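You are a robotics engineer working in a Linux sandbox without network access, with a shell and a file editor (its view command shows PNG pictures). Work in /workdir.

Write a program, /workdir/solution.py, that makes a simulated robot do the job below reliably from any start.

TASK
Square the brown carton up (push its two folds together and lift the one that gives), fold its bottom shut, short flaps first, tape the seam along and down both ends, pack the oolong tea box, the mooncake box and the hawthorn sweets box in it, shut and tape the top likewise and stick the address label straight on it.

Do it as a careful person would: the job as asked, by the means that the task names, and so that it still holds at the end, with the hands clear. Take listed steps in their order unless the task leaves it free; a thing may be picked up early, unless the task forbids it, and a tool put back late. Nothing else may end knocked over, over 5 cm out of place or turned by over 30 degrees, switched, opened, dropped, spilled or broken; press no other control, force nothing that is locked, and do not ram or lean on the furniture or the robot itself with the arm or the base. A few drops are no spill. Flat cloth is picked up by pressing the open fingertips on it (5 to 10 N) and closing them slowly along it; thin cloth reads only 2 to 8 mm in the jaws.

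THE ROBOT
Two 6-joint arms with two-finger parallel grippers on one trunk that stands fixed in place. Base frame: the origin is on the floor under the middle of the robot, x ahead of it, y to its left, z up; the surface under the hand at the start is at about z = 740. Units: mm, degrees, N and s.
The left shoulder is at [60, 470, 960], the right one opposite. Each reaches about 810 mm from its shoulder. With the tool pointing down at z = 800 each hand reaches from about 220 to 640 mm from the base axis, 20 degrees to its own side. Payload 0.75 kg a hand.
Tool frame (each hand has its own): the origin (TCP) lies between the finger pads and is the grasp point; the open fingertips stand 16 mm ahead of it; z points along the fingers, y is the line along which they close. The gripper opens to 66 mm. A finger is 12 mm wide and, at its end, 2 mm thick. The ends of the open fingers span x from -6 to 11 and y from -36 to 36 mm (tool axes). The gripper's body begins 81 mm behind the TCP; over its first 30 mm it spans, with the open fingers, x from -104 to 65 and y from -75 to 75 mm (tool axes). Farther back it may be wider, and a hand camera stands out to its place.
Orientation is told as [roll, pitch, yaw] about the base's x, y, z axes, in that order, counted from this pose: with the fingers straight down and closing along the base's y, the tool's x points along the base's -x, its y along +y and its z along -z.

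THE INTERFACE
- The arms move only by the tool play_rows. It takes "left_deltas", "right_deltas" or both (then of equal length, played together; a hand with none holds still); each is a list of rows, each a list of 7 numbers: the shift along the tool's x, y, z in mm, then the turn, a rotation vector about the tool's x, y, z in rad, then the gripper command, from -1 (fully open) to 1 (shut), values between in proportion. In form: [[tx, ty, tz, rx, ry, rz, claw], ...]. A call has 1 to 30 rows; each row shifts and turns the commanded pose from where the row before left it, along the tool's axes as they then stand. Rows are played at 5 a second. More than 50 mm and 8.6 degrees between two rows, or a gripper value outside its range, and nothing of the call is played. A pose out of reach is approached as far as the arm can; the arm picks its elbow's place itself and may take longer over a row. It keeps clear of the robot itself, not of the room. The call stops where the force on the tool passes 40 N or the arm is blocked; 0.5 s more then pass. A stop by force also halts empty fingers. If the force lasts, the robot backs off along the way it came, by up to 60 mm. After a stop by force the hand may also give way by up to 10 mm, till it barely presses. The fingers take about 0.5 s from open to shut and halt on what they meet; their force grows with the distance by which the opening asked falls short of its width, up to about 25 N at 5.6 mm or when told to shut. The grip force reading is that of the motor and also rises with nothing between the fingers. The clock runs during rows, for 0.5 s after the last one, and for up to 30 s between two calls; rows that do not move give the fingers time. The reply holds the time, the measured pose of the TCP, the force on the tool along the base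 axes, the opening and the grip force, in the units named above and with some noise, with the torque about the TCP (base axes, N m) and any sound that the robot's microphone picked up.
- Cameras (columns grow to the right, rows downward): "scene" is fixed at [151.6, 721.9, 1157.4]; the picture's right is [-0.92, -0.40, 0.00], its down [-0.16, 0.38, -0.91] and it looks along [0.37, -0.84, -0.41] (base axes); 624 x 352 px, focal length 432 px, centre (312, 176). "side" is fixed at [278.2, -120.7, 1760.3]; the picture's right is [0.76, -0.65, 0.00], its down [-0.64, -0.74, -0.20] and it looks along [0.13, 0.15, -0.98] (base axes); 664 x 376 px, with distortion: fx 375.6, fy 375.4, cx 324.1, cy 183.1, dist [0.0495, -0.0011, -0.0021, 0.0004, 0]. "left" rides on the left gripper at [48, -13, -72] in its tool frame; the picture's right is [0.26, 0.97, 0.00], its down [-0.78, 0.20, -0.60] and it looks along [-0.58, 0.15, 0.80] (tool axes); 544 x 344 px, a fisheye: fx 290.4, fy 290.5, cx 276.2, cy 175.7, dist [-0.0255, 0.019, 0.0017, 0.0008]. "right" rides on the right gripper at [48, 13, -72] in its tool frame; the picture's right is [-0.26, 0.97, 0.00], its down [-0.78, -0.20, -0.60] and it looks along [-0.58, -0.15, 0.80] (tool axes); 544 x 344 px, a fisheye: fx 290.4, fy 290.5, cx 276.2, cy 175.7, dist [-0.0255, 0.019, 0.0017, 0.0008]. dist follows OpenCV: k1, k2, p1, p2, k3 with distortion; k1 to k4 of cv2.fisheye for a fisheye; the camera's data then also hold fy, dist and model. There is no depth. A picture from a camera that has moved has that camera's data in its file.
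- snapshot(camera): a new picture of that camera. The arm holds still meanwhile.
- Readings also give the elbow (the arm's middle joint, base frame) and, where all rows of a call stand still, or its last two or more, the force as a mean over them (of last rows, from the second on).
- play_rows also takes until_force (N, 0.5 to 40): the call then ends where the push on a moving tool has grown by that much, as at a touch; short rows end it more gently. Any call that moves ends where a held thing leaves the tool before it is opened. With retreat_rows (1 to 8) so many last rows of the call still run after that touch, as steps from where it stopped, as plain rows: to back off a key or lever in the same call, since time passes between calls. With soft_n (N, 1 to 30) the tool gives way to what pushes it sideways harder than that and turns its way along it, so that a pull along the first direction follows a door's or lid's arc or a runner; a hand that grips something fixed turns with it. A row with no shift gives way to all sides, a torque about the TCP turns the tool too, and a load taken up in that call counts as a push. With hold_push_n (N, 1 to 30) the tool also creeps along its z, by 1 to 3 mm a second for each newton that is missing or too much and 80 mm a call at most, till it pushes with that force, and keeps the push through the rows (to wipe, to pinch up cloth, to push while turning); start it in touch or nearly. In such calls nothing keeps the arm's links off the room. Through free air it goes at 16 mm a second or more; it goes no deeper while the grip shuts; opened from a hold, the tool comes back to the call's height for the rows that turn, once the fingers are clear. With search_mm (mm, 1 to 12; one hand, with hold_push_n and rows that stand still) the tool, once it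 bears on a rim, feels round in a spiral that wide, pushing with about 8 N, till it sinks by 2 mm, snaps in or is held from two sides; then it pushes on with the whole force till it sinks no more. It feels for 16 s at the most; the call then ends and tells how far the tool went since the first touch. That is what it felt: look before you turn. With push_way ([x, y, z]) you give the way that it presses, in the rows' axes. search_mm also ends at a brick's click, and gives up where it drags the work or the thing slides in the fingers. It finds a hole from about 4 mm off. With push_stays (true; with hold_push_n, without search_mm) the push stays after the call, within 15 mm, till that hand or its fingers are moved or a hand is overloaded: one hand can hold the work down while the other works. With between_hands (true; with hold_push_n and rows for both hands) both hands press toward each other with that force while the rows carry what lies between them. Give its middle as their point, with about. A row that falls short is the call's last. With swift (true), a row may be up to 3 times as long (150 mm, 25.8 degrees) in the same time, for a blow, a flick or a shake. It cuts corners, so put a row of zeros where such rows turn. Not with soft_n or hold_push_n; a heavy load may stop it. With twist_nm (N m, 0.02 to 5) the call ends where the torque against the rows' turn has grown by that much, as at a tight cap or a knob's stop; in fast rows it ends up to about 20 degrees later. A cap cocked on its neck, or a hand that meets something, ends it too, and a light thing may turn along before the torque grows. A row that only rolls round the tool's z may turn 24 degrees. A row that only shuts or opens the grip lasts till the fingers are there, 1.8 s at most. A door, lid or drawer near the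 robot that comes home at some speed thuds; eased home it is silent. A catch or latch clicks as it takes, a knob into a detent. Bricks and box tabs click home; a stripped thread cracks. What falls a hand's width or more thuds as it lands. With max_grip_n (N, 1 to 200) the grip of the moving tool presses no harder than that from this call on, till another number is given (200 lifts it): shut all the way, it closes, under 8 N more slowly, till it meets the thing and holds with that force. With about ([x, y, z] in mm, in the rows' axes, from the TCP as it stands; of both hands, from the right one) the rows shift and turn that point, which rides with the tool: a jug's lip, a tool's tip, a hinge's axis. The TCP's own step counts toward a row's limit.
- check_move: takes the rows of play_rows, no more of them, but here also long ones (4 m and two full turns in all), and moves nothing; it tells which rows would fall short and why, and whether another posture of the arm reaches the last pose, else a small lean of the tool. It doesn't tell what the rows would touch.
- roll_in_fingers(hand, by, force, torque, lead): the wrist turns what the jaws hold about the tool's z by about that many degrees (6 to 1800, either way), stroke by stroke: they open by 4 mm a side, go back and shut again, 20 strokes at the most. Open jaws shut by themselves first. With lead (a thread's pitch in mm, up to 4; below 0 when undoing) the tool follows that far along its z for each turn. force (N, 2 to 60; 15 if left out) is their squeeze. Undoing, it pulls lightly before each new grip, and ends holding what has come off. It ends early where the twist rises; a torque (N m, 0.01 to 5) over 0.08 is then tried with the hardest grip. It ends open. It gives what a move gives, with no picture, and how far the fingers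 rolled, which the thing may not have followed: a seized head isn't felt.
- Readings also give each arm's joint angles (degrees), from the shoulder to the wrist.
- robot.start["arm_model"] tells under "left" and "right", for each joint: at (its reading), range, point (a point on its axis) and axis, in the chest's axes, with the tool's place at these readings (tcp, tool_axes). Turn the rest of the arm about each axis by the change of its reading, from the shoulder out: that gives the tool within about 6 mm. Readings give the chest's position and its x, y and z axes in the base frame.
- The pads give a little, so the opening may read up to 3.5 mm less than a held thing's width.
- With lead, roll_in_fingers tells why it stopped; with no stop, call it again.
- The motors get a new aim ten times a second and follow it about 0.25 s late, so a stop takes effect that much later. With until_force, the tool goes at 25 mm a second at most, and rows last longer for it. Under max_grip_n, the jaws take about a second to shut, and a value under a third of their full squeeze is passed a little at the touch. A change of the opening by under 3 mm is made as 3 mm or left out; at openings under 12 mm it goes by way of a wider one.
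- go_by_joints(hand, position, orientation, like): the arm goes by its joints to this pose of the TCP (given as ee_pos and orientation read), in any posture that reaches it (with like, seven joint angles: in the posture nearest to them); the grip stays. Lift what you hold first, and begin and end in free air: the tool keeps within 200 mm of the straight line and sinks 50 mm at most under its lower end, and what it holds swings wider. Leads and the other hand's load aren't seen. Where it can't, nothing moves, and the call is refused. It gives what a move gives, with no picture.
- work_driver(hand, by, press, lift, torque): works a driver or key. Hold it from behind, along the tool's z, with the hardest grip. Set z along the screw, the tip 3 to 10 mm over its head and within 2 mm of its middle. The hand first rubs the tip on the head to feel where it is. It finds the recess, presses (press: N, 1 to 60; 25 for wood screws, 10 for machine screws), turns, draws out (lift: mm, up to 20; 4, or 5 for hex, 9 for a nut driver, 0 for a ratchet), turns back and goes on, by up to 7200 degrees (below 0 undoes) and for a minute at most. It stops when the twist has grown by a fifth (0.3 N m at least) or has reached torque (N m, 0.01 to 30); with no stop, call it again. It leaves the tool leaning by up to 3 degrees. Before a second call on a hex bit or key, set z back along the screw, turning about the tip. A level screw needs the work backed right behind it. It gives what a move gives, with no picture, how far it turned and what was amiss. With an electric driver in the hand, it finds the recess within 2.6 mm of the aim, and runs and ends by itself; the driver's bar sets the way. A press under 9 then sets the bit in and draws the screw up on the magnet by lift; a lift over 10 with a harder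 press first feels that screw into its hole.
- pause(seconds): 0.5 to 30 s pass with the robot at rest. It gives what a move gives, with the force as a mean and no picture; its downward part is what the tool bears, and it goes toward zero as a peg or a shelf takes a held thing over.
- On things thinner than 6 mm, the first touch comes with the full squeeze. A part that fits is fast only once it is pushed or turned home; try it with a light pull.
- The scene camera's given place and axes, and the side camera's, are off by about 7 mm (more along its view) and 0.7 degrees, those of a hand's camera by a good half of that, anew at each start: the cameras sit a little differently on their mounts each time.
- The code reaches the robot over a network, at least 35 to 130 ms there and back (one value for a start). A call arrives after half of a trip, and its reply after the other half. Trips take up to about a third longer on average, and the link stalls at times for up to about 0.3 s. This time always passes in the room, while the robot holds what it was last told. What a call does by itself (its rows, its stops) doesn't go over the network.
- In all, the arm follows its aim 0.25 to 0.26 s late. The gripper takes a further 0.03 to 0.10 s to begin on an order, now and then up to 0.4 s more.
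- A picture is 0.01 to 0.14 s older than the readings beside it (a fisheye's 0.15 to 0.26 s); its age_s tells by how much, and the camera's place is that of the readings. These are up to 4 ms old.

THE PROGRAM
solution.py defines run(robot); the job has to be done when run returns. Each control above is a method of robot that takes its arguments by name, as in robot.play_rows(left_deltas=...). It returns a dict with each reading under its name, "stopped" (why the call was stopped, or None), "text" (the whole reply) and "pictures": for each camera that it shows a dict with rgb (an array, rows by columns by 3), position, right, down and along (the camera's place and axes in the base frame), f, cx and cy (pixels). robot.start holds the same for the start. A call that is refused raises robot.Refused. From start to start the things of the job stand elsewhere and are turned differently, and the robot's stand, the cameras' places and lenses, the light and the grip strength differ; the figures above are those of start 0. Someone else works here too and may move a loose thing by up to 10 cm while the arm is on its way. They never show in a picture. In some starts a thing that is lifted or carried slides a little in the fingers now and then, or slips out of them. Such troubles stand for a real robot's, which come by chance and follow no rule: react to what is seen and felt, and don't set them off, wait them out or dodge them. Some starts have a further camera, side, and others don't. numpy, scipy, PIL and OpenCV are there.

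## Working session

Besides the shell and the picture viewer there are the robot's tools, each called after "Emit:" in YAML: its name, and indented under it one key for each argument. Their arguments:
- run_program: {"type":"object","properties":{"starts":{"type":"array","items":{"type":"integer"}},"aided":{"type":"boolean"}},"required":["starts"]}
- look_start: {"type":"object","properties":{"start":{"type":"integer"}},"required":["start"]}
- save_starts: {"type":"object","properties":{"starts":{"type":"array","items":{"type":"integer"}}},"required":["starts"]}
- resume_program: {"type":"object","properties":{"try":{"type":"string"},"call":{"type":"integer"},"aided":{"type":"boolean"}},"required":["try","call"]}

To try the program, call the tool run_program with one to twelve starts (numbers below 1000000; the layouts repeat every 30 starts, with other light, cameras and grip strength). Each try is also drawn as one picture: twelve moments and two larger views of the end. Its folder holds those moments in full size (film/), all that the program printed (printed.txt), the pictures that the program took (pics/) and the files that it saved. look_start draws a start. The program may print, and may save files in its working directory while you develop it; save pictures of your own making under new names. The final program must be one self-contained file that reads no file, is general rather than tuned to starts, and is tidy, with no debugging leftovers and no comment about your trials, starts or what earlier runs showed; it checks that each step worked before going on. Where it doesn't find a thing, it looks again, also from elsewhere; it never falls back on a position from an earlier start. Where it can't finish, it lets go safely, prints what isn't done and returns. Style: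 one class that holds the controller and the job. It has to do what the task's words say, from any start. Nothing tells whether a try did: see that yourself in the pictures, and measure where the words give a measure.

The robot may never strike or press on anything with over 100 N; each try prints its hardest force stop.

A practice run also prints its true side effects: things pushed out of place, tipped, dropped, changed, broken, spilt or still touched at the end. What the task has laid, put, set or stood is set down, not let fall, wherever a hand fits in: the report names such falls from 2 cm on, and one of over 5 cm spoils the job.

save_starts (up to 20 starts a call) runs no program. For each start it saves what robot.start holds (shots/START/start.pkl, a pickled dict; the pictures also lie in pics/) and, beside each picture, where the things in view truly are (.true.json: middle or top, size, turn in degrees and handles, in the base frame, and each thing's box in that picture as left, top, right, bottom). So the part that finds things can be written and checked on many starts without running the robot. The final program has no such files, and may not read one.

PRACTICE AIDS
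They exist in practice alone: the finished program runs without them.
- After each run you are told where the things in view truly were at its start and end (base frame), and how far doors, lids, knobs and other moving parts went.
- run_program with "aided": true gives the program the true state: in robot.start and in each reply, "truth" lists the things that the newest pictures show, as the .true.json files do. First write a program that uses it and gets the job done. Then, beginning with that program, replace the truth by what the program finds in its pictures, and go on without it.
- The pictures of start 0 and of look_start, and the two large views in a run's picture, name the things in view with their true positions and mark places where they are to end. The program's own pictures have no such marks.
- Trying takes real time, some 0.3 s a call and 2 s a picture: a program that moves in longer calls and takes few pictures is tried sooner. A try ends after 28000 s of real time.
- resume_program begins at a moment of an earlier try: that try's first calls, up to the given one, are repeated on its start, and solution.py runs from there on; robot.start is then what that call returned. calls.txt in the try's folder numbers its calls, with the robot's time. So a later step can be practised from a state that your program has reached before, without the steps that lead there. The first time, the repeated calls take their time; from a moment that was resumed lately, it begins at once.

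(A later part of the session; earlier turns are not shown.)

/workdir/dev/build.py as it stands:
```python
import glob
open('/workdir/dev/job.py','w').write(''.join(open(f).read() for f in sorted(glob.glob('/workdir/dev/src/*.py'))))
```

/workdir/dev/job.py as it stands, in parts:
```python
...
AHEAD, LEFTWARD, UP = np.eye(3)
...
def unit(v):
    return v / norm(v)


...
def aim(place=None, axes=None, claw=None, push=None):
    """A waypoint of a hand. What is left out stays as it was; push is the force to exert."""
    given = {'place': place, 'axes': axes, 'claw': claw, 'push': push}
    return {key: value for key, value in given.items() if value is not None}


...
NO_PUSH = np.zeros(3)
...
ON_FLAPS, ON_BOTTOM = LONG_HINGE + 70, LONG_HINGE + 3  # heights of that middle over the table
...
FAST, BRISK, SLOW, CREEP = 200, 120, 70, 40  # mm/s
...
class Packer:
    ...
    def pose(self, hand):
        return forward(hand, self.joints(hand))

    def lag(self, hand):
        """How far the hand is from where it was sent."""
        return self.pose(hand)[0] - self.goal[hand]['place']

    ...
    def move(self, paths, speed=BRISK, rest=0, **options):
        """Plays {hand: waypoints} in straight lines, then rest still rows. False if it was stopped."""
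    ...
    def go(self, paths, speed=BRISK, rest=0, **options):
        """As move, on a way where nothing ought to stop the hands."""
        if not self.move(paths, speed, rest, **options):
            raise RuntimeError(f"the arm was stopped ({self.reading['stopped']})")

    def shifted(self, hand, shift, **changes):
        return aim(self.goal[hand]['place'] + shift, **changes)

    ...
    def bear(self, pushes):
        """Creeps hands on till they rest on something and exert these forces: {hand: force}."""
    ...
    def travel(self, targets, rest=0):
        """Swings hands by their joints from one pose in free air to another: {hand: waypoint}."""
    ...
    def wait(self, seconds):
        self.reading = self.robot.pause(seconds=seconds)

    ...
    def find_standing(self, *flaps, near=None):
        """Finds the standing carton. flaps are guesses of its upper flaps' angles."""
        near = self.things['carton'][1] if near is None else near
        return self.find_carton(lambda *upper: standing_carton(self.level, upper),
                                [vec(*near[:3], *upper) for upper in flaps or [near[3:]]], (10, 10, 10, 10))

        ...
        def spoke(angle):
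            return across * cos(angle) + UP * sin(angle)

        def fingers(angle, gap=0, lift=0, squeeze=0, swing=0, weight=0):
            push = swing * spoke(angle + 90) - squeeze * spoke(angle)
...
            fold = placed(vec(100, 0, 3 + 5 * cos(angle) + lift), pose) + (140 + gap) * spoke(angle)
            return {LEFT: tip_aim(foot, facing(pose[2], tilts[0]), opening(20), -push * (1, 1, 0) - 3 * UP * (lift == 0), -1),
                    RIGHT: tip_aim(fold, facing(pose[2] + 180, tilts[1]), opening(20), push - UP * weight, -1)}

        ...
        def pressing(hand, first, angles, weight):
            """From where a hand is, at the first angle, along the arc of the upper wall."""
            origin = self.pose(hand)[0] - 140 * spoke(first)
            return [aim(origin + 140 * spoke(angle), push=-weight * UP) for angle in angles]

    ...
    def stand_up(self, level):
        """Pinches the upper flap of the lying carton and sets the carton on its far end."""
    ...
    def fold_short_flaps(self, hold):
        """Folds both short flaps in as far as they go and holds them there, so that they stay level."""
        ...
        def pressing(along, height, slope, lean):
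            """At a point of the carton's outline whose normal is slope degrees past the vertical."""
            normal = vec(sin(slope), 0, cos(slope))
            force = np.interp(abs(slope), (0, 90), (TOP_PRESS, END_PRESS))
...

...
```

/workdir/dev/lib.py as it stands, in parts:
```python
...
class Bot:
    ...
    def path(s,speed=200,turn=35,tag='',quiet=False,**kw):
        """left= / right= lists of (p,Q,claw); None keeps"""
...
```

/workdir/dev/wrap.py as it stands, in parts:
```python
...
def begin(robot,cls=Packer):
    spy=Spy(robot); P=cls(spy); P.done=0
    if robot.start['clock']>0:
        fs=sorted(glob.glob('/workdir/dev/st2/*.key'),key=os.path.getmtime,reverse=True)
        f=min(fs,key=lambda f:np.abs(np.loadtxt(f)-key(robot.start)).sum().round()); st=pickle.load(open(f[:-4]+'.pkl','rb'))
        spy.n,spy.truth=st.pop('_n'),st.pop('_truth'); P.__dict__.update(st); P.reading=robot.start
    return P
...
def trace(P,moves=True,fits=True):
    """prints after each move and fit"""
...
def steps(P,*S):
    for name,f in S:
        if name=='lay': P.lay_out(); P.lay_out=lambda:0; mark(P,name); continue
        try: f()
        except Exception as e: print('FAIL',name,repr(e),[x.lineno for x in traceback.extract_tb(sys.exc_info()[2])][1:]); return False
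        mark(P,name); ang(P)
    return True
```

```bash
cd /workdir; cat dev/src/50_carton.py dev/src/60_tape.py
```

```text
    # -------------------------------------------------------------------- the opened carton

    def find_carton(self, form, guesses, spread, hands=HANDS):
        """Finds the opened carton, whose shape is form(*angles), from guesses (x, y, heading, *angles)."""
        def finder(views):
            found = []
            for moved, guess in itertools.product((False, True), guesses):
                if moved:
                    guess = search_near(views, form(*guess[3:]), guess, CARTON_COLOURS)
                found.append(fit(lambda v: placed(form(*v[3:]), v), guess, (15, 15, 8, *spread), views, CARTON_COLOURS))
                if found[-1][1] > .7:
                    break
            values, support = max(found, key=lambda entry: entry[1])
            return (form(*values[3:]), values) if support > .5 else None

        self.things['carton'] = self.insist(finder, 'carton', hands)
        return self.things['carton'][1]

    def find_standing(self, *flaps, near=None):
        """Finds the standing carton. flaps are guesses of its upper flaps' angles."""
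        near = self.things['carton'][1] if near is None else near
        return self.find_carton(lambda *upper: standing_carton(self.level, upper),
                                [vec(*near[:3], *upper) for upper in flaps or [near[3:]]], (10, 10, 10, 10))

    def square(self):
        """Opens the flat carton into a tube with square corners."""
        corner = 0
        for tilts in [(14, 40), (11, 35), (17, 44)] * 2:
            if corner < 8:
                self.lay_out()
                flat = self.things['carton'][1]
                pose = vec(*placed(-70 * AHEAD, flat)[:2], flat[2], 0)
            self.raise_walls(pose, *tilts)
            pose = self.find_carton(lying_carton, [vec(*pose[:3], angle) for angle in (90, 2, 65, 35)], (10,))
            corner = pose[3]
            if corner > 83:
                return
            if corner < 8:
                self.find_again('carton')
        raise RuntimeError('the carton does not stay square')

    def raise_walls(self, pose, left_tilt, right_tilt):
        """Pushes the two folds together, swings the one that gives up, and presses it well past the square."""
        across, start = heading(pose[2]), pose[3]

        def spoke(angle):
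            return across * cos(angle) + UP * sin(angle)

        def fingers(angle, gap=0, lift=0, squeeze=0, swing=0, weight=0):
            push = swing * spoke(angle + 90) - squeeze * spoke(angle)
            tilts = np.interp(angle, (30, 80), (left_tilt, 28)), np.interp(angle, (30, 100), (right_tilt, 45))
            foot = placed(vec(-100 - gap - 3 * sin(angle), 0, 12 * sin(tilts[0]) + angle / 15 + lift), pose)
            fold = placed(vec(100, 0, 3 + 5 * cos(angle) + lift), pose) + (140 + gap) * spoke(angle)
            return {LEFT: tip_aim(foot, facing(pose[2], tilts[0]), opening(20), -push * (1, 1, 0) - 3 * UP * (lift == 0), -1),
                    RIGHT: tip_aim(fold, facing(pose[2] + 180, tilts[1]), opening(20), push - UP * weight, -1)}

        def both(*stages):
            return {hand: [stage[hand] for stage in stages] for hand in HANDS}

        def swinging(*angles):
            return both(*(fingers(angle, 0, 0, np.interp(angle, (20, 60, 90), (22, 13, 9)), 5) for angle in angles))

        def pressing(hand, first, angles, weight):
            """From where a hand is, at the first angle, along the arc of the upper wall."""
            origin = self.pose(hand)[0] - 140 * spoke(first)
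            return [aim(origin + 140 * spoke(angle), push=-weight * UP) for angle in angles]

        self.travel(fingers(start, 14, 100))
        self.go(both(fingers(start, 14, 15)), rest=1)
        self.settle(*HANDS, within=2)
        self.go(both(fingers(start, 14, weight=3), fingers(start, squeeze=6, weight=3),
                     fingers(start, squeeze=22 if start < 20 else 12, weight=2)), CREEP, rest=1)
        raised = self.move(swinging(start + 6, start + 14, start + 22), CREEP, rest=1) and norm(self.lag(RIGHT)) < 22
        if raised and self.move(swinging(*np.linspace(min(start + 30, 100), 100, 8)), SLOW, rest=1):
            self.move({LEFT: [aim(self.pose(LEFT)[0] + step * (UP - 2 * across), push=NO_PUSH) for step in (0, 4, 12)],
                       RIGHT: pressing(RIGHT, 100, (100, 108, 116), 14)}, CREEP)
            above = tip_aim(placed(vec(-100, 0, 160), pose), facing(pose[2], 20))
            self.go({LEFT: [self.shifted(LEFT, 160 * UP - 85 * across), above]})
            self.go({LEFT: [self.shifted(LEFT, -25 * UP)]}, CREEP)
            self.bear({LEFT: -10 * UP})
            self.go({RIGHT: [aim(push=NO_PUSH), self.shifted(RIGHT, 100 * UP + 120 * across)]})
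            self.move({LEFT: pressing(LEFT, 118, (124, 130, 135), 14)}, SLOW)
            self.bear({LEFT: -18 * UP})
            self.wait(14)
            self.move({LEFT: [*pressing(LEFT, 135, (125, 112, 100), 5), aim(push=NO_PUSH)]}, SLOW)
            self.go({LEFT: [self.shifted(LEFT, 30 * UP + 15 * across), self.shifted(LEFT, 90 * UP)]})
        else:
            self.move({hand: [self.shifted(hand, 15 * UP - 30 * SIDE[hand] * across, push=NO_PUSH),
                              self.shifted(hand, 120 * UP - 60 * SIDE[hand] * across)] for hand in HANDS}, SLOW)

    def stand_up(self, level):
        """Pinches the upper flap of the lying carton and sets the carton on its far end."""
        pose = self.things['carton'][1]
        start = vec(*placed(70 * cos(pose[3]) * AHEAD, pose)[:2], wrap(pose[2] + 180))
        skew = np.clip(55 - start[2], -30, 30)
        grip = frame(vec(sin(skew), 0, -cos(skew)), -LEFTWARD)

        def holding(tipped, lead=0, lift=0, back=0, claw=None):
            spot = STANDING_POSE + (start - STANDING_POSE) * tipped / 90
            middle = placed(UP * (level * cos(tipped) + 73 * sin(tipped) + lift), spot)
            axes = turn(UP, spot[2]) @ turn(AHEAD, lead - tipped) @ grip
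            flap = turn(UP, spot[2]) @ turn(AHEAD, -tipped) @ vec(0, -71.5, LONG_HINGE + 24)
            return aim(middle + flap - back * axes[:, 2] * (1, 1, tipped < 45), axes, claw)

        self.travel({LEFT: holding(90, 30, 90, 100, OPEN)})
        self.go({LEFT: [holding(90, 24, 12, 95), holding(90, 18, 5, 45)]})
        self.go({LEFT: [holding(90, 10, 2)]}, SLOW, rest=1)
        self.settle(LEFT, within=2)
        self.go({LEFT: [aim(claw=SHUT)]}, rest=5, max_grip_n=200)
        if self.holds(LEFT, 4, 2) and self.move({LEFT: [holding(tipped, 0, 30) for tipped in range(75, -1, -15)]}):
            self.move({LEFT: [holding(0, 2, -1)]}, CREEP, rest=1)
        self.go({LEFT: [aim(claw=opening(36))]}, rest=2)
        self.go({LEFT: [self.shifted(LEFT, -95 * self.goal[LEFT]['axes'][:, 2])]})
        self.level = level
        self.find_standing(STRAIGHT, near=STANDING_POSE)

    def at_flap(self, wall, angle, radius, gap, along=0):
        """A point gap outside an upper flap that stands at an angle, and the flap's outward normal.

        wall is the outward direction of the flap's wall in the carton's axes.
        """
        pose = self.things['carton'][1]
        half, hinge = (100, SHORT_HINGE) if wall[0] else (70, LONG_HINGE)
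        normal = wall * cos(angle) + UP * sin(angle)
        point = wall * (half - radius * sin(angle)) + UP * (self.level + hinge + radius * cos(angle))
        point = point + gap * normal + along * (LEFTWARD if wall[0] else AHEAD)
        return placed(point, pose), turn(UP, pose[2]) @ normal

    def place_carton(self):
        """Pinches the near flap of the standing carton and moves the carton to the work place."""
        for _ in range(4):
            shape, pose = self.things['carton']
            if norm(pose[:2] - WORK_POSE[:2]) < 18 and abs(pose[2] - WORK_POSE[2]) < 7:
                return
            axes = turn(UP, pose[2]) @ turn(AHEAD, pose[5]) @ facing(180, 0)
            place, _ = self.at_flap(LEFTWARD, pose[5], 35, 1.5)
            self.travel({LEFT: aim(place - 110 * axes[:, 2], axes, opening(50))})
            self.go({LEFT: [aim(place - 60 * axes[:, 2])]})
            self.go({LEFT: [aim(place)]}, SLOW, rest=1)
            self.go({LEFT: [aim(claw=SHUT)]}, rest=5, max_grip_n=200)
            if self.holds(LEFT, 4, 2):
                swing = turn(UP, WORK_POSE[2] - pose[2])
                end = placed(0 * UP, WORK_POSE) + swing @ (place - placed(0 * UP, pose))
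                self.move({LEFT: [aim(place + 6 * UP), aim(end + 6 * UP, swing @ axes), aim(end)]}, SLOW, rest=1)
            self.go({LEFT: [aim(claw=opening(30))]}, rest=2)
            self.go({LEFT: [self.shifted(LEFT, -90 * self.goal[LEFT]['axes'][:, 2])]})
            self.find_standing(near=vec(*WORK_POSE, *pose[3:]))
        raise RuntimeError('the carton does not come into place')

    def fold_short_flaps(self, hold):
        """Folds both short flaps in as far as they go and holds them there, so that they stay level."""
        angle_of = self.things['carton'][1][2]

        def finger(hand, angle, radius=50, gap=5, force=0):
            tilt = np.interp(angle, (95, 140), (25, 13))
            place, normal = self.at_flap(SIDE[hand] * AHEAD, angle, radius, gap, -20)
            axes = turn(UP, angle_of) @ turn(LEFTWARD, tilt * SIDE[hand]) @ facing(-90, 12)
            return tip_aim(place, axes, SHUT, -force * normal)

        self.travel({hand: finger(hand, 0, 130, 40) for hand in HANDS})
        self.go({hand: [finger(hand, 0, 48, 25)] for hand in HANDS})
        self.go({hand: [finger(hand, 0, 48), *(finger(hand, angle, force=7) for angle in range(13, 144, 13))]
                 for hand in HANDS}, SLOW, rest=1)
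        self.go({hand: [finger(hand, 146, force=11)] for hand in HANDS}, SLOW)
        self.wait(hold)
        self.go({hand: [finger(hand, 130), finger(hand, 105), finger(hand, 80), finger(hand, 30, 110)]
                 for hand in HANDS})

    def fold_long_flaps(self):
        """Folds both long flaps shut and leaves the right hand holding them down astride the seam."""
        pose = self.things['carton'][1]
        start = {LEFT: pose[5], RIGHT: pose[3]}
        axes = {LEFT: facing(pose[2] - 90, 45), RIGHT: facing(pose[2] + 40, 45)}

        def finger(hand, angle, radius=52, gap=0, force=0):
            gap += 8 + np.interp(angle, (-60, -20, 0), (8, 0, 0))
            place, normal = self.at_flap(SIDE[hand] * LEFTWARD, angle, radius, gap, 65)
            return tip_aim(place, axes[hand], SHUT, -force * normal)

        self.travel({hand: finger(hand, start[hand], 120, 75) for hand in HANDS})
        self.go({hand: [finger(hand, start[hand], gap=25)] for hand in HANDS})
        self.go({hand: [finger(hand, start[hand]),
                        *(finger(hand, angle, force=9) for angle in np.linspace(start[hand], 90, 11)[1:])]
                 for hand in HANDS}, SLOW, rest=1)
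        self.bear({hand: -9 * UP for hand in HANDS})
        if max(self.pose(hand)[0][2] - finger(hand, 90)['place'][2] for hand in HANDS) > 9:
            raise RuntimeError('the long flaps do not lie flat')
        self.go({RIGHT: [{**self.astride(50, 3), 'claw': opening(width)} for width in (15, 30, 50)]}, CREEP, rest=1)
        self.go({RIGHT: [self.astride(50, 15)]}, CREEP, rest=1)
        self.go({LEFT: [self.shifted(LEFT, 100 * UP + 60 * heading(pose[2] + 90), push=NO_PUSH)]})

    def astride(self, along, force, lift=0):
        """The waypoint of the right hand with a fingertip on each side of the seam."""
        pose = self.things['carton'][1]
        return tip_aim(placed(vec(along, 0, self.level + ON_BOTTOM + lift), pose), facing(pose[2] + 40, 45),
                       opening(50), -force * UP, 1)

    def turn_over(self):
        """Squeezes the carton between its short walls and lays it down with its open end toward the robot."""
        start = self.things['carton'][1][:3]

        def palm(hand, tipped, lift=0, gap=0, force=0):
            spot = start + (LYING_POSE - start) * tipped / 90
            middle = placed(UP * (ON_FLAPS * cos(tipped) + 73 * sin(tipped) + lift), spot)
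            body = turn(UP, spot[2]) @ turn(AHEAD, tipped)
            axes = body @ turn(AHEAD, -40) @ facing(90 + 90 * SIDE[hand], 40)
            place = middle + body @ vec((103 + gap) * SIDE[hand], 0, 15)
            return tip_aim(place, axes, OPEN, -force * SIDE[hand] * body[:, 0], -1)

        self.travel({hand: palm(hand, 0, 100, 40) for hand in HANDS})
        self.go({hand: [palm(hand, 0, 0, 15)] for hand in HANDS})
        self.go({hand: [palm(hand, 0), palm(hand, 0, force=10)] for hand in HANDS}, CREEP, rest=1)
        self.move({hand: [palm(hand, tipped, 25, force=10) for tipped in range(0, 91, 15)] for hand in HANDS}, SLOW)
        self.move({hand: [palm(hand, 90, force=10)] for hand in HANDS}, CREEP, rest=1)
        self.go({hand: [palm(hand, 90, gap=25), palm(hand, 90, 120, 50)] for hand in HANDS})
        self.find_carton(lambda corner: lying_carton(corner, FOLDED), [vec(*LYING_POSE[:2], LYING_POSE[2] - 180, 90)], (2,))
        self.stand_up(ON_BOTTOM)

    def spread_flaps(self):
        """Bends both long flaps outward, so that a hand fits into the carton."""
        angle_of = self.things['carton'][1][2]

        def finger(hand, angle, radius=52, gap=0, force=0):
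            gap += np.interp(angle, (-20, 0), (4, 9))
            place, normal = self.at_flap(SIDE[hand] * LEFTWARD, angle, radius, -gap)
            axes = facing(angle_of + 90 + 90 * SIDE[hand], 32, np.interp(angle, (-100, -40), (-18, 0)))
            return tip_aim(place, axes, SHUT, force * normal)

        self.travel({hand: finger(hand, 0, 130, 10) for hand in HANDS})
        self.go({hand: [finger(hand, 0, gap=10)] for hand in HANDS}, SLOW)
        self.go({hand: [finger(hand, 0), *(finger(hand, angle, force=9) for angle in range(-12, -121, -12))]
                 for hand in HANDS}, SLOW, rest=1)
        self.wait(5)
        self.go({hand: [finger(hand, -100), finger(hand, -75), finger(hand, -50), finger(hand, -35, 130)]
                 for hand in HANDS})
        self.find_standing((-55, 0, -55, 0))

    # --------------------------------------------------------------------------------- tape

    def wrist_room(self, pose):
        """The heading next to the gun's at which the left wrist can roll to its handle."""
        for veer in 0, 4, -4, 8, -8, 12:
            grasp = self.gun_grasp(pose + (0, 0, veer))
            if abs(inverse(LEFT, grasp['place'], grasp['axes'])[5]) < 170:
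                break
        return pose[2] + veer

    def gun_grasp(self, pose, lift=0, ahead=0):
        return aim(placed(GUN_MIDDLE + GUN_HOLD + (ahead, 0, lift), pose), facing(pose[2] + 180, 0))

    def take_gun(self):
        """Takes the gun by its handle with the left hand and lifts it."""
        def above(pose, *offsets):
            return {**self.gun_grasp(pose, *offsets), 'axes': facing(self.wrist_room(pose) + 180, 0)}

        for _ in range(5):
            self.find_again('gun', (LEFT,))
            pose = self.things['gun'][1]
            self.travel({LEFT: {**above(pose, 130), 'claw': opening(50)}}, rest=2)
            seen, support = fit(lambda v: placed(GUN_RED + GUN_MIDDLE, v), pose, (3, 10, 4), self.look(LEFT), (RED,))
            if support < .5 or norm(seen - pose) > 15:
                continue
            self.gun_home = seen if self.gun_home is None else self.gun_home
            shift = above(seen)['place'] - above(pose)['place']
            self.go({LEFT: [self.shifted(LEFT, shift - 85 * UP)]}, rest=1)
            self.settle(LEFT)
            if self.move({LEFT: [self.shifted(LEFT, -45 * UP)]}, CREEP, rest=1) and self.lag(LEFT)[2] < 6:
                self.settle(LEFT)
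                self.move({LEFT: [aim(claw=SHUT)]}, rest=5, max_grip_n=200)
                if self.holds(LEFT, HANDLE_WIDTH, 7) and self.move({LEFT: [self.shifted(LEFT, 240 * UP)]}):
                    seat = facing(180, 0).T
                    self.gun_grip = -seat @ GUN_HOLD, seat
                    return
            self.move({LEFT: [aim(claw=opening(50)), aim(), above(seen, HOVER)]}, SLOW)
        raise RuntimeError('the tape gun cannot be taken')

    def gun_aim(self, roller, axes, push=None):
        """The waypoint that has the gun's roller at a place and the gun along these axes."""
        offset, seat = self.gun_grip
        return aim(roller - axes @ seat.T @ (offset + seat @ GUN_ROLLER), axes @ seat.T, push=push)

    def gauge_gun(self):
        """Shows the gun to the fixed cameras and measures how it sits in the hand."""
        show = self.gun_aim(vec(420, 230, 930), turn(UP, 85) @ gun_axes(5))
        self.by_joints(LEFT, inverse(LEFT, show['place'], show['axes'], WRIST_UP))
        self.wait(.5)
        place, axes = self.pose(LEFT)
        offset, seat = self.gun_grip

        def seated(values):
            turned = seat @ turn(values[3:])
            return offset + seat @ values[:3] + (seat - turned) @ GUN_HOLD, turned

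        def shape_of(values):
            middle, turned = seated(values)
            return place + (middle + GUN_RED @ turned.T) @ axes.T

        values, support = fit(shape_of, np.zeros(6), (4, 1, 2, 1, 6, 1), self.look(*self.fixed_cameras), (RED,))
        self.gun_grip = seated(values)
        self.contact[LEFT] = self.gun_grip[0] + self.gun_grip[1] @ GUN_ROLLER
        return support > .4

    def rolling(self, along, height, lean, aside=0, push=NO_PUSH):
        """The waypoint that has the roller's middle at a place in the plane of the seam, from the top."""
        pose = self.things['carton'][1]
        axes = turn(UP, pose[2])
        return self.gun_aim(placed(vec(along, aside, self.level + ON_BOTTOM + height), pose), axes @ gun_axes(lean), axes @ push)

    def lay_tape(self):
        """Rolls one strip up the near end, along the seam and down the far end, and tears it off."""
        def pressing(along, height, slope, lean):
            """At a point of the carton's outline whose normal is slope degrees past the vertical."""
            normal = vec(sin(slope), 0, cos(slope))
            force = np.interp(abs(slope), (0, 90), (TOP_PRESS, END_PRESS))
            return self.rolling(along + ROLLER_RADIUS * normal[0], height + ROLLER_RADIUS * normal[2], lean, 0, -force * normal)

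        self.gauge_gun()
        self.go({LEFT: [self.rolling(0, 45, 0, 130), self.rolling(-135, 45, -5, 50), self.rolling(-135, 20, -10),
                        self.rolling(-135, -TAPE_DROP, -10)]}, rest=1)
        self.settle(LEFT, within=2)
        self.go({LEFT: [self.rolling(-113, -TAPE_DROP, -10), pressing(-103, -TAPE_DROP, -90, -10), aim(),
                        pressing(-103, 0, -90, -5), pressing(-103, 0, -60, -3), pressing(-103, 0, -30, 0),
                        pressing(-103, 0, 0, 0), pressing(-88, 0, 0, 0)]}, CREEP, rest=1)
        self.go({RIGHT: [self.astride(50, 0, 20), self.shifted(RIGHT, vec(0, -150, 70), push=NO_PUSH)]})
        self.go({LEFT: [pressing(60, 0, 0, 5)]}, CREEP)
        self.go({RIGHT: [self.astride(-70, 0, 40), self.astride(-70, 0, 15)]})
        self.go({RIGHT: [self.astride(-70, 0), self.astride(-70, 15)]}, CREEP)
        self.go({LEFT: [pressing(103, 0, 0, 10), pressing(103, 0, 30, 30), pressing(103, 0, 60, 50),
                        pressing(103, 0, 90, 65), pressing(103, -TAPE_DROP, 90, 68)]}, CREEP, rest=1)
        self.go({LEFT: [self.rolling(135, -TAPE_DROP, 60), self.rolling(215, -TAPE_DROP + 20, 40)]}, SLOW)
        self.go({LEFT: [self.rolling(215, 60, 30)], RIGHT: [self.astride(-70, 0, 90)]})

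    def return_gun(self):
        """Lays the gun down where it lay."""
        pose = vec(*self.gun_home[:2], self.wrist_room(self.gun_home))
        lying = self.gun_aim(placed(GUN_MIDDLE + GUN_ROLLER, pose), turn(UP, pose[2]))
        self.contact[LEFT] = FINGERTIPS
        self.travel({LEFT: {**lying, 'place': lying['place'] + 240 * UP}})
        self.go({LEFT: [self.shifted(LEFT, -205 * UP)]}, rest=1)
        self.settle(LEFT, within=2)
        self.move({LEFT: [self.shifted(LEFT, -33 * UP)]}, CREEP)
        self.gun_grip = None
        self.release(LEFT, HANDLE_WIDTH + 16, HOVER)

    def seal(self):
        """Folds the open end of the standing carton shut and tapes it."""
        self.place_carton()
        self.fold_short_flaps(20)
        pose = self.things['carton'][1]
        self.find_standing((pose[3], 86, pose[5], 86))
        self.fold_long_flaps()
        self.take_gun()
        self.lay_tape()
        self.return_gun()
        self.find_standing(FOLDED)
```

```bash
cd /workdir; cat dev/dry3.py dev/dry2.py dev/mont.py; tail -40 runs/049_start7/printed.txt
```

```text
"""dry run of the later steps"""
import sys; sys.path.insert(0,'/workdir/dev')
from dry2 import *
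def load(n):
    job.fit=realfit; P=Dry(n); st=pickle.load(open(f'/tmp/lay{n}.pkl','rb')); P.__dict__.update(st); P.worst={}; P.rows=P.calls=P.pics=0
    P.finders=lambda:{n:(lambda V,n=n:P.things[n]) for n in P.things}; job.fit=lambda f,g,*a,**k:(np.array(g,float),1.); P.lay_out=lambda:0
    return P
if __name__=='__main__':
  for n in map(int,sys.argv[1:]):
    P=load(n)
    for name,f in [('square',P.square),('stand',lambda:P.stand_up(ON_FLAPS)),('place',P.place_carton),('short',lambda:P.fold_short_flaps(20)),('look',lambda:P.find_standing((0,86,0,86))),('long',P.fold_long_flaps),('gun',P.take_gun),('tape',P.lay_tape),('return',P.return_gun),('look',lambda:P.find_standing(FOLDED)),('turn',P.turn_over),('place',P.place_carton),('spread',P.spread_flaps)]+([('pack',P.pack)] if hasattr(P,'pack') else [])+[('seal',P.seal)]+([('label',P.label)] if hasattr(P,'label') else []):
        try: f()
        except RuntimeError as e: print('FAIL',name,e,[x.lineno for x in traceback.extract_tb(sys.exc_info()[2])][1:-2]); break
        if len(sys.argv)==2 or any(v[0]<{'arms':20,'joint':3,'q6':7,'room':8}[k] for k,v in P.worst.items()): report(P,'%d %s'%(n,name))
        P.worst={}
"""kinematic dry run of the real program on saved start pictures: python3 dev/dry2.py first_step last_step starts..."""
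import sys,pickle,copy; sys.path.insert(0,'/workdir/dev')
from wrap import *
def arm(h,q,w=40):
    e,wr,_,_,Q=links(h,q); p=wr+200*Q[:,2]; t=np.linspace(0,1,9)[:,None]
    P=hand_points(w); mid=np.concatenate([corners((0,),(-50,0,50),(-97,)),corners((-92,),(0,),(-130,)),corners((0,),(0,),(-30,-60,-130,-170,-210))])
    X=np.concatenate([p+P@Q.T,p+mid@Q.T,e+(wr-e)*t,SHOULDER[h]+(e-SHOULDER[h])*t]); return X,np.r_[np.zeros(len(P)),22,22,22,28,15,25,35,35,38,np.full(18,38)]
class Dry(Packer):
    dry=True
    def __init__(s,n):
        st=pickle.load(open(f'/workdir/shots/{n}/start.pkl','rb')); s.rows=0; s.calls=0; s.pics=0; s.worst={}; s.n=n
        class R:
            start=st; Refused=KeyError; n=0; truth={}
            def snapshot(r,camera): return dict(pictures=st['pictures'])
            def play_rows(r,**k):
                s.calls+=1; rows=next(v for a,v in k.items() if 'deltas' in a); s.rows+=len(rows)+3
                for a,v in k.items():
                    if 'deltas' in a:
                        v=np.array(v); assert norm(v[:,:3]).max()<50 and np.degrees(norm(v[:,3:6]).max())<8.6,(norm(v[:,:3]).max(),np.degrees(norm(v[:,3:6]).max()))
                s.check(); return dict(st,stopped=None,text='heard: rip snap')
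            def go_by_joints(r,**k):
                h=k['hand']; s.track[h]=[dict(s.goal[h],**aim(*forward(h,q)),q=q) for q in np.linspace(s.goal[h]['q'],np.delete(k['like'],2)*JOINT_SENSE[h],12)]; w=s.worst.get('q6',(99,'','')); s.check(); s.worst['q6']=w
                s.calls+=1; s.rows+=10; return dict(st,stopped=None,text='')
            def pause(r,seconds): s.rows+=5*seconds; return dict(st,stopped=None,text='')
        s.ready=False; s.track={h:[] for h in HANDS}; super().__init__(R()); s.V=Packer.look(s); s.ready=True; s.step=''
    def joints(s,h): return s.goal[h]['q'] if s.ready else super().joints(h)
    def row_to(s,h,g): s.track[h].append(g); return super().row_to(h,g)
    def note(s,k,v,info=''):
        if v<s.worst.get(k,(1e9,))[0]: s.worst[k]=(v,s.step,info)
    def check(s):
        fn=[f.name for f in traceback.extract_stack() if f.filename.endswith('job.py') and f.name not in('move','go')][-2:]; s.step='.'.join(fn)
        rel=None if s.furniture is None else s.relief('carton',*BOXES,*(['gun'] if 'gun' in s.step or 'tape' in s.step else []),*(['feeder'] if 'label' in s.step else []))
        for i in range(max(map(len,s.track.values()))):
            G={h:s.track[h][i] if s.track[h] else s.goal[h] for h in HANDS}; B={h:arm(h,G[h]['q'],33*(1-G[h]['claw'])) for h in HANDS}
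            if getattr(s,'gun_grip',None) is not None:
                p,Q=s.gun_grip; X=np.concatenate([corners(np.linspace(-150,-30,5),(-19,),(0,)),corners((35,),(8,),(0,))+33*np.array([heading(a) for a in range(0,360,45)]),corners((100,140),(-45,),(0,))])
                B[LEFT]=(np.vstack([B[LEFT][0],G[LEFT]['place']+(p+X@Q.T)@G[LEFT]['axes'].T]),np.r_[B[LEFT][1],np.full(5,18),np.full(10,28)])
            D=norm(B[LEFT][0][:,None]-B[RIGHT][0])-B[LEFT][1][:,None]-B[RIGHT][1]; s.note('arms',D.min(),tuple(map(int,np.unravel_index(D.argmin(),D.shape))))
            for h in HANDS:
                if not s.track[h]: continue
                s.note('joint',joint_margin(G[h]['q']),(h[0],G[h]['q'].round())); s.note('q6',abs(G[h]['q'][4]),h[0])
                if rel is not None:
                    X,r=B[h]; H=lookup(rel,cells(X),0); c=np.where((H>0)|(np.arange(len(X))>19),X[:,2]-r-TABLE-H,99); s.note('room',c.min(),(h[0],int(c.argmin()),X[c.argmin()].round()))
        s.track={h:[] for h in HANDS}
    def calibrate(s):
        from pnp import truepose
        from lay import truth
        T=truth(s.n); fl=s.find_flat(s.V); gun=T.get('red tape gun')
        if gun: g=vec(*gun['centre'][:2],gun['yaw'])
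        else: g=search([(GUN_HANDLE, share(s.V, 44, (RED,))), (GUN_HUB, share(s.V, 54, (RED,))),(GUN_ROLL, share(s.V, 50, (RED, TAPE, YELLOW)))],range(0,360,6),PLAN[...,1]>200)[0]
        L=T['address label']; s.things={'carton':fl,'gun':(GUN_BULK,g),'feeder':(np.concatenate([LABEL,FEEDER]),vec(*L['centre'][:2],wrap(L['yaw']+90,180))),**{n:(box_shape(BOXES[n][1]),vec(*T[n]['centre'][:2],T[n]['yaw'])) for n in BOXES}}
        s.finders=lambda:{n:(lambda V,n=n:s.things[n]) for n in s.things}; s.find_flat=lambda V:s.things['carton']; job.fit=lambda f,g,*a,**k:(np.array(g,float),1.)
        s.adjust=lambda *a:True; super().calibrate(); return s.V
    def look(s,*c): s.pics+=len(c) or 4; return s.V
    def holds(s,*a): return True
    def draw_box(s,n):
        d=s.drag; T={}; s.drag=lambda t,f:(T.update(t),d(t,f)); super().draw_box(n); del s.drag; t=list(T.values())[0]; s.things[n][1][:2]+=(t[1]-t[0])[:2]; s.moves.append('draw')
    def slide(s,path): super().slide(path); s.things['carton']=(FLAT,path[-1]); s.paths.append(path)
    def shift_box(s,n,z): b=s.things[n][1]; super().shift_box(n,z); s.moves.append(n[:3])
realfit=job.fit
def picture(P,start):
    im=np.dstack([255-np.minimum(P.furniture,120)*1.5]*3).astype(np.uint8); im[P.table_top]=(200,255,200)
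    for T,c in((start,(255,0,0)),(P.things,(0,0,255))):
        for s,p in T.values(): cv2.polylines(im,list(np.int32(cells(placed(s,p)))),True,c)
    for path in P.paths:
        for p in path: cv2.polylines(im,[np.int32(cells(placed(block((-170,170),(-121,121),(0,1))[4],p)))],True,(0,160,160))
    im=im[::-1,::-1][20:,30:-10].copy(); cv2.putText(im,str(P.n),(2,14),0,.5,(0,0,0)); return im
def report(P,tag):
    print(tag,'t=%d calls %d pics %d'%(P.rows/5,P.calls,P.pics),*['%s %.0f'%(k,v[0])+(' <%s %s>'%v[1:] if v[0]<{'arms':20,'joint':3,'q6':7,'room':8}[k] else '') for k,v in sorted(P.worst.items())]); P.worst={}
if __name__=='__main__':
    ims=[]
    for n in map(int,sys.argv[1:]) if sys.argv[1:] else range(30):
        job.fit=realfit; P=Dry(n); start={}; P.paths=[]; P.moves=[]
        try:
            P.survey(); start=dict(P.things); P.lay_out()
        except RuntimeError as e: print('FAIL',e)
        report(P,'%2d moves %d%s slides %d end %s'%(n,len(P.moves),'D'*P.moves.count('draw'),len(P.paths),P.things['carton'][1].round())); ims.append(picture(P,start))
        P.robot=None; pickle.dump({k:v for k,v in P.__dict__.items() if not callable(v) and k not in('V','robot')},open(f'/tmp/lay{n}.pkl','wb'))
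    ims+=[ims[0]*0]*(-len(ims)%6); cv2.imwrite('/workdir/v/m.png',np.vstack([np.hstack(ims[i:i+6]) for i in range(0,len(ims),6)]))
import sys,cv2,numpy as np
out,cols,w=sys.argv[1],int(sys.argv[2]),int(sys.argv[3]); ims=[]
for f in sys.argv[4:]:
    im=cv2.imread(f); im=cv2.resize(im,(w,int(im.shape[0]*w/im.shape[1])),interpolation=cv2.INTER_CUBIC if w>im.shape[1] else cv2.INTER_AREA)
    cv2.putText(im,f.split('/')[-1][:-4],(4,16),0,0.5,(0,255,255),1); ims.append(im)
H=max(i.shape[0] for i in ims); ims=[np.pad(i,((0,H-i.shape[0]),(0,0),(0,0))) for i in ims]
while len(ims)%cols: ims.append(np.zeros_like(ims[0]))
cv2.imwrite(out,np.vstack([np.hstack(ims[i:i+cols]) for i in range(0,len(ims),cols)]))
  #102 raise_walls:1104 l 415 229 771 lag -0 -1 -1 F -3 2 2 w 20.2
      T [420.0, 109.0, 742.0] -88.0 0 kb=0 kt=0 kw=178 fb=0 ft=0 lb=0 lt=0 lw=2 rb=0 rt=0 rw=2
  #103 raise_walls:1105 l 413 212 756 lag -2 -4 -1 F -7 30 6 w 20.2 || r 430 -145 758 lag 1 3 2 F -2 -28 8 w 19.2
      T [420.0, 108.0, 742.0] -88.0 0 kb=0 kt=0 kw=178 fb=0 ft=0 lb=0 lt=0 lw=2 rb=0 rt=0 rw=2
  #104 raise_walls:1107 l 414 212 756 lag -2 -6 -3 F 3 20 2 w 20.5 || r 426 -134 810 lag -2 4 1 F -0 -22 4 w 18.9
      T [420.0, 107.0, 742.0] -88.0 0 kb=0 kt=0 kw=156 fb=0 ft=0 lb=0 lt=0 lw=23 rb=0 rt=0 rw=23
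  #105 raise_walls:1108 l 411 225 757 lag -4 3 -7 F 3 6 -3 w 20.2 || r 421 19 893 lag -2 3 6 F -8 -13 15 w 19.8
      T [418.0, 108.0, 742.0] -88.0 0 kb=0 kt=0 kw=79 fb=0 ft=0 lb=0 lt=0 lw=100 rb=0 rt=0 rw=100
  #106 raise_walls:1109 l 410 253 762 lag -0 4 -7 F 3 1 -5 w 20.2 || r 418 47 861 lag -1 -8 -20 F -4 -6 5 w 19.2
      T [419.0, 79.0, 751.0] -88.0 5 kb=0 kt=0 kw=45 fb=0 ft=0 lb=0 lt=0 lw=134 rb=0 rt=0 rw=134
  #107 raise_walls:1112 l 414 209 913 lag -2 -3 -2 F -4 2 -2 w 20.2
      T [418.0, 82.0, 742.0] -87.0 0 kb=0 kt=0 kw=50 fb=0 ft=0 lb=0 lt=0 lw=129 rb=0 rt=0 rw=129
  #108 raise_walls:1113 l 414 208 889 lag -1 -3 -1 F 1 -1 2 w 20.2
      T [418.0, 82.0, 742.0] -87.0 0 kb=0 kt=0 kw=50 fb=0 ft=0 lb=0 lt=0 lw=129 rb=0 rt=0 rw=129
  #109 raise_walls:1114 l 410 212 878 lag -5 -0 -11 F -1 -0 2 w 20.2
      T [418.0, 82.0, 742.0] -87.0 0 kb=0 kt=0 kw=50 fb=0 ft=0 lb=0 lt=0 lw=129 rb=0 rt=0 rw=129
  #110 raise_walls:1114 l 410 213 869 lag -5 1 -9 F 0 1 5 w 20.2
      T [418.0, 80.0, 742.0] -88.0 0 kb=0 kt=0 kw=48 fb=0 ft=0 lb=0 lt=0 lw=131 rb=0 rt=0 rw=131
  #111 raise_walls:1114 l 410 213 860 lag -5 1 -9 F 2 1 4 w 20.2
      T [416.0, 69.0, 746.0] -88.0 3 kb=0 kt=0 kw=45 fb=0 ft=0 lb=0 lt=0 lw=135 rb=0 rt=0 rw=135
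  #112 raise_walls:1114 l 412 213 859 lag -3 1 -1 F -4 7 18 w 19.8
      T [417.0, 67.0, 747.0] -89.0 3 kb=0 kt=0 kw=45 fb=0 ft=0 lb=0 lt=0 lw=135 rb=0 rt=0 rw=135
  #113 raise_walls:1114 l 413 213 859 lag -3 1 0 F -5 7 21 w 19.8
      T [417.0, 67.0, 747.0] -89.0 3 kb=0 kt=0 kw=45 fb=0 ft=0 lb=0 lt=0 lw=135 rb=0 rt=0 rw=135
  #114 raise_walls:1115 r 426 -63 976 lag 2 1 -6 F 4 4 0 w 19.2
      T [420.0, 53.0, 767.0] -88.0 15 kb=0 kt=0 kw=45 fb=0 ft=0 lb=0 lt=0 lw=135 rb=0 rt=0 rw=135
  #115 raise_walls:1116 l 403 250 809 lag -7 2 -14 F 0 -0 2 w 20.2
      T [417.0, 83.0, 836.0] -86.0 69 kb=0 kt=0 kw=68 fb=0 ft=0 lb=0 lt=0 lw=111 rb=0 rt=0 rw=111
  #116 raise_walls:1117 l 401 252 792 lag -10 4 -16 F 1 1 2 w 20.2
      T [418.0, 76.0, 835.0] -86.0 67 kb=0 kt=0 kw=66 fb=0 ft=0 lb=0 lt=0 lw=113 rb=0 rt=0 rw=113
  #117 raise_walls:1117 l 400 253 776 lag -11 5 -17 F 1 0 2 w 20.2
      T [417.0, 70.0, 835.0] -87.0 67 kb=0 kt=0 kw=66 fb=0 ft=0 lb=0 lt=0 lw=113 rb=0 rt=0 rw=113
  #118 raise_walls:1117 l 400 254 759 lag -11 6 -17 F 1 0 2 w 20.2
      T [417.0, 64.0, 835.0] -87.0 67 kb=0 kt=0 kw=66 fb=0 ft=0 lb=0 lt=0 lw=113 rb=0 rt=0 rw=113
  #119 raise_walls:1117 l 401 254 756 lag -10 6 -3 F -14 13 34 w 17.3
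      T [417.0, 64.0, 835.0] -87.0 67 kb=0 kt=0 kw=67 fb=0 ft=0 lb=0 lt=0 lw=112 rb=0 rt=0 rw=112
   !!#120 ['stopped in row 1 (left hand): the force on the tool passed its limit at 40 N (the readings are from after the stop); the commanded pose is now the measured one']
  #120 raise_walls:1117 l 400 254 757 lag 0 0 0 F -5 2 11 w 18.9
      T [417.0, 64.0, 835.0] -87.0 67 kb=0 kt=0 kw=67 fb=0 ft=0 lb=0 lt=0 lw=112 rb=0 rt=0 rw=112
FAIL square RuntimeError('the arm was stopped (stopped in row 1 (left hand): the force on the tool passed its limit at 40 N (the readings are from after the stop); the commanded pose is now the measured one)') [1067, 1117, 626, 605]
```

```bash
cd /workdir; cat > dev/ed.py <<'E'
"""usage: from ed import rep; rep('50', old, new)"""
import glob,subprocess
def rep(part,old,new):
    f=glob.glob(f'/workdir/dev/src/{part}*.py')[0]; s=open(f).read(); assert s.count(old)==1,(s.count(old),old[:60]); open(f,'w').write(s.replace(old,new))
def between(part,a,b,new):
    """replaces from the start of a up to (not including) b; b None = end of file"""
    f=glob.glob(f'/workdir/dev/src/{part}*.py')[0]; s=open(f).read(); assert s.count(a)==1,(s.count(a),a[:60]); i=s.index(a); j=len(s) if b is None else s.index(b,i+1); open(f,'w').write(s[:i]+new+s[j:])
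def build(): subprocess.run(['python3','/workdir/dev/build.py'])
E
cat > /tmp/e.py <<'E'
import sys; sys.path.insert(0,'/workdir/dev')
from ed import *
between('30','    def bear(self','    def by_joints','''    def bear(self, pushes, depth=25):
        """Creeps hands on till they exert these forces: {hand: force}. False if they sink past a depth."""
        def sunk(since):
            return max((self.pose(hand)[0] - since[hand]) @ unit(push) for hand, push in pushes.items())

        start = {hand: self.pose(hand)[0] for hand in pushes}
        while sunk(start) < depth:
            before = {hand: self.pose(hand)[0] for hand in pushes}
            self.move({hand: [self.shifted(hand, unit(push) * (self.lag(hand) @ unit(push)), push=push)]
                       for hand, push in pushes.items()}, CREEP, rest=1)
            if sunk(before) < .7:
                return True
        return False

''')
between('50','        def pressing(hand, first','        self.travel(fingers(start, 14, 100))','''        def pressing(first, angles, weight):
            """From where the right hand is, at the first angle, along the arc of the fold."""
            origin = self.pose(RIGHT)[0] - 140 * spoke(first)
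            return [aim(origin + 140 * spoke(angle), push=-weight * UP) for angle in angles]

''')
between('50','            self.move({LEFT: [aim(self.pose(LEFT)[0] + step','        else:\n            self.move({hand: [self.shifted(hand, 15','''            self.move({LEFT: [aim(self.pose(LEFT)[0] + rise * UP - back * across, push=NO_PUSH)
                              for rise, back in ((0, 0), (25, 25), (150, 85))],
                       RIGHT: pressing(100, (102, 107, 113), 10)}, SLOW, rest=1)
            self.move({RIGHT: pressing(117, (125,), 12)}, CREEP, rest=1)
            self.bear({RIGHT: -18 * UP})
            self.wait(14)
            self.move({RIGHT: [*pressing(135, (125, 112, 100), 3), aim(push=NO_PUSH)]}, SLOW)
            self.go({RIGHT: [self.shifted(RIGHT, 30 * UP + 15 * across), self.shifted(RIGHT, 100 * UP + 90 * across)]})
''')
build()
E
python3 /tmp/e.py; python3 dev/dry3.py 7 | head -4
cat > solution.py <<'E'
import sys; sys.path.insert(0,'/workdir/dev')
from wrap import *
def run(robot):
    P=begin(robot); trace(P,('drag','raise_walls','stand_up','place_carton','fold_short_flaps')); P.lay_out=lambda:0
    steps(P,('square',P.square),('stand',lambda:P.stand_up(ON_FLAPS)),('place',P.place_carton),('short',lambda:P.fold_short_flaps(20)),('look',lambda:P.find_standing((0,86,0,86))))
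E
```

```text
7 square t=41 calls 11 pics 4 arms 139 joint 21 q6 34 room 6 <square.raise_walls ('l', 46, array([393., 328., 804.]))>
7 stand t=61 calls 20 pics 8 arms 227 joint 29 q6 12 room 17
7 place t=75 calls 28 pics 12 arms 133 joint 29 q6 69 room 99
7 short t=109 calls 33 pics 12 arms 21 joint 20 q6 48 room 99
```

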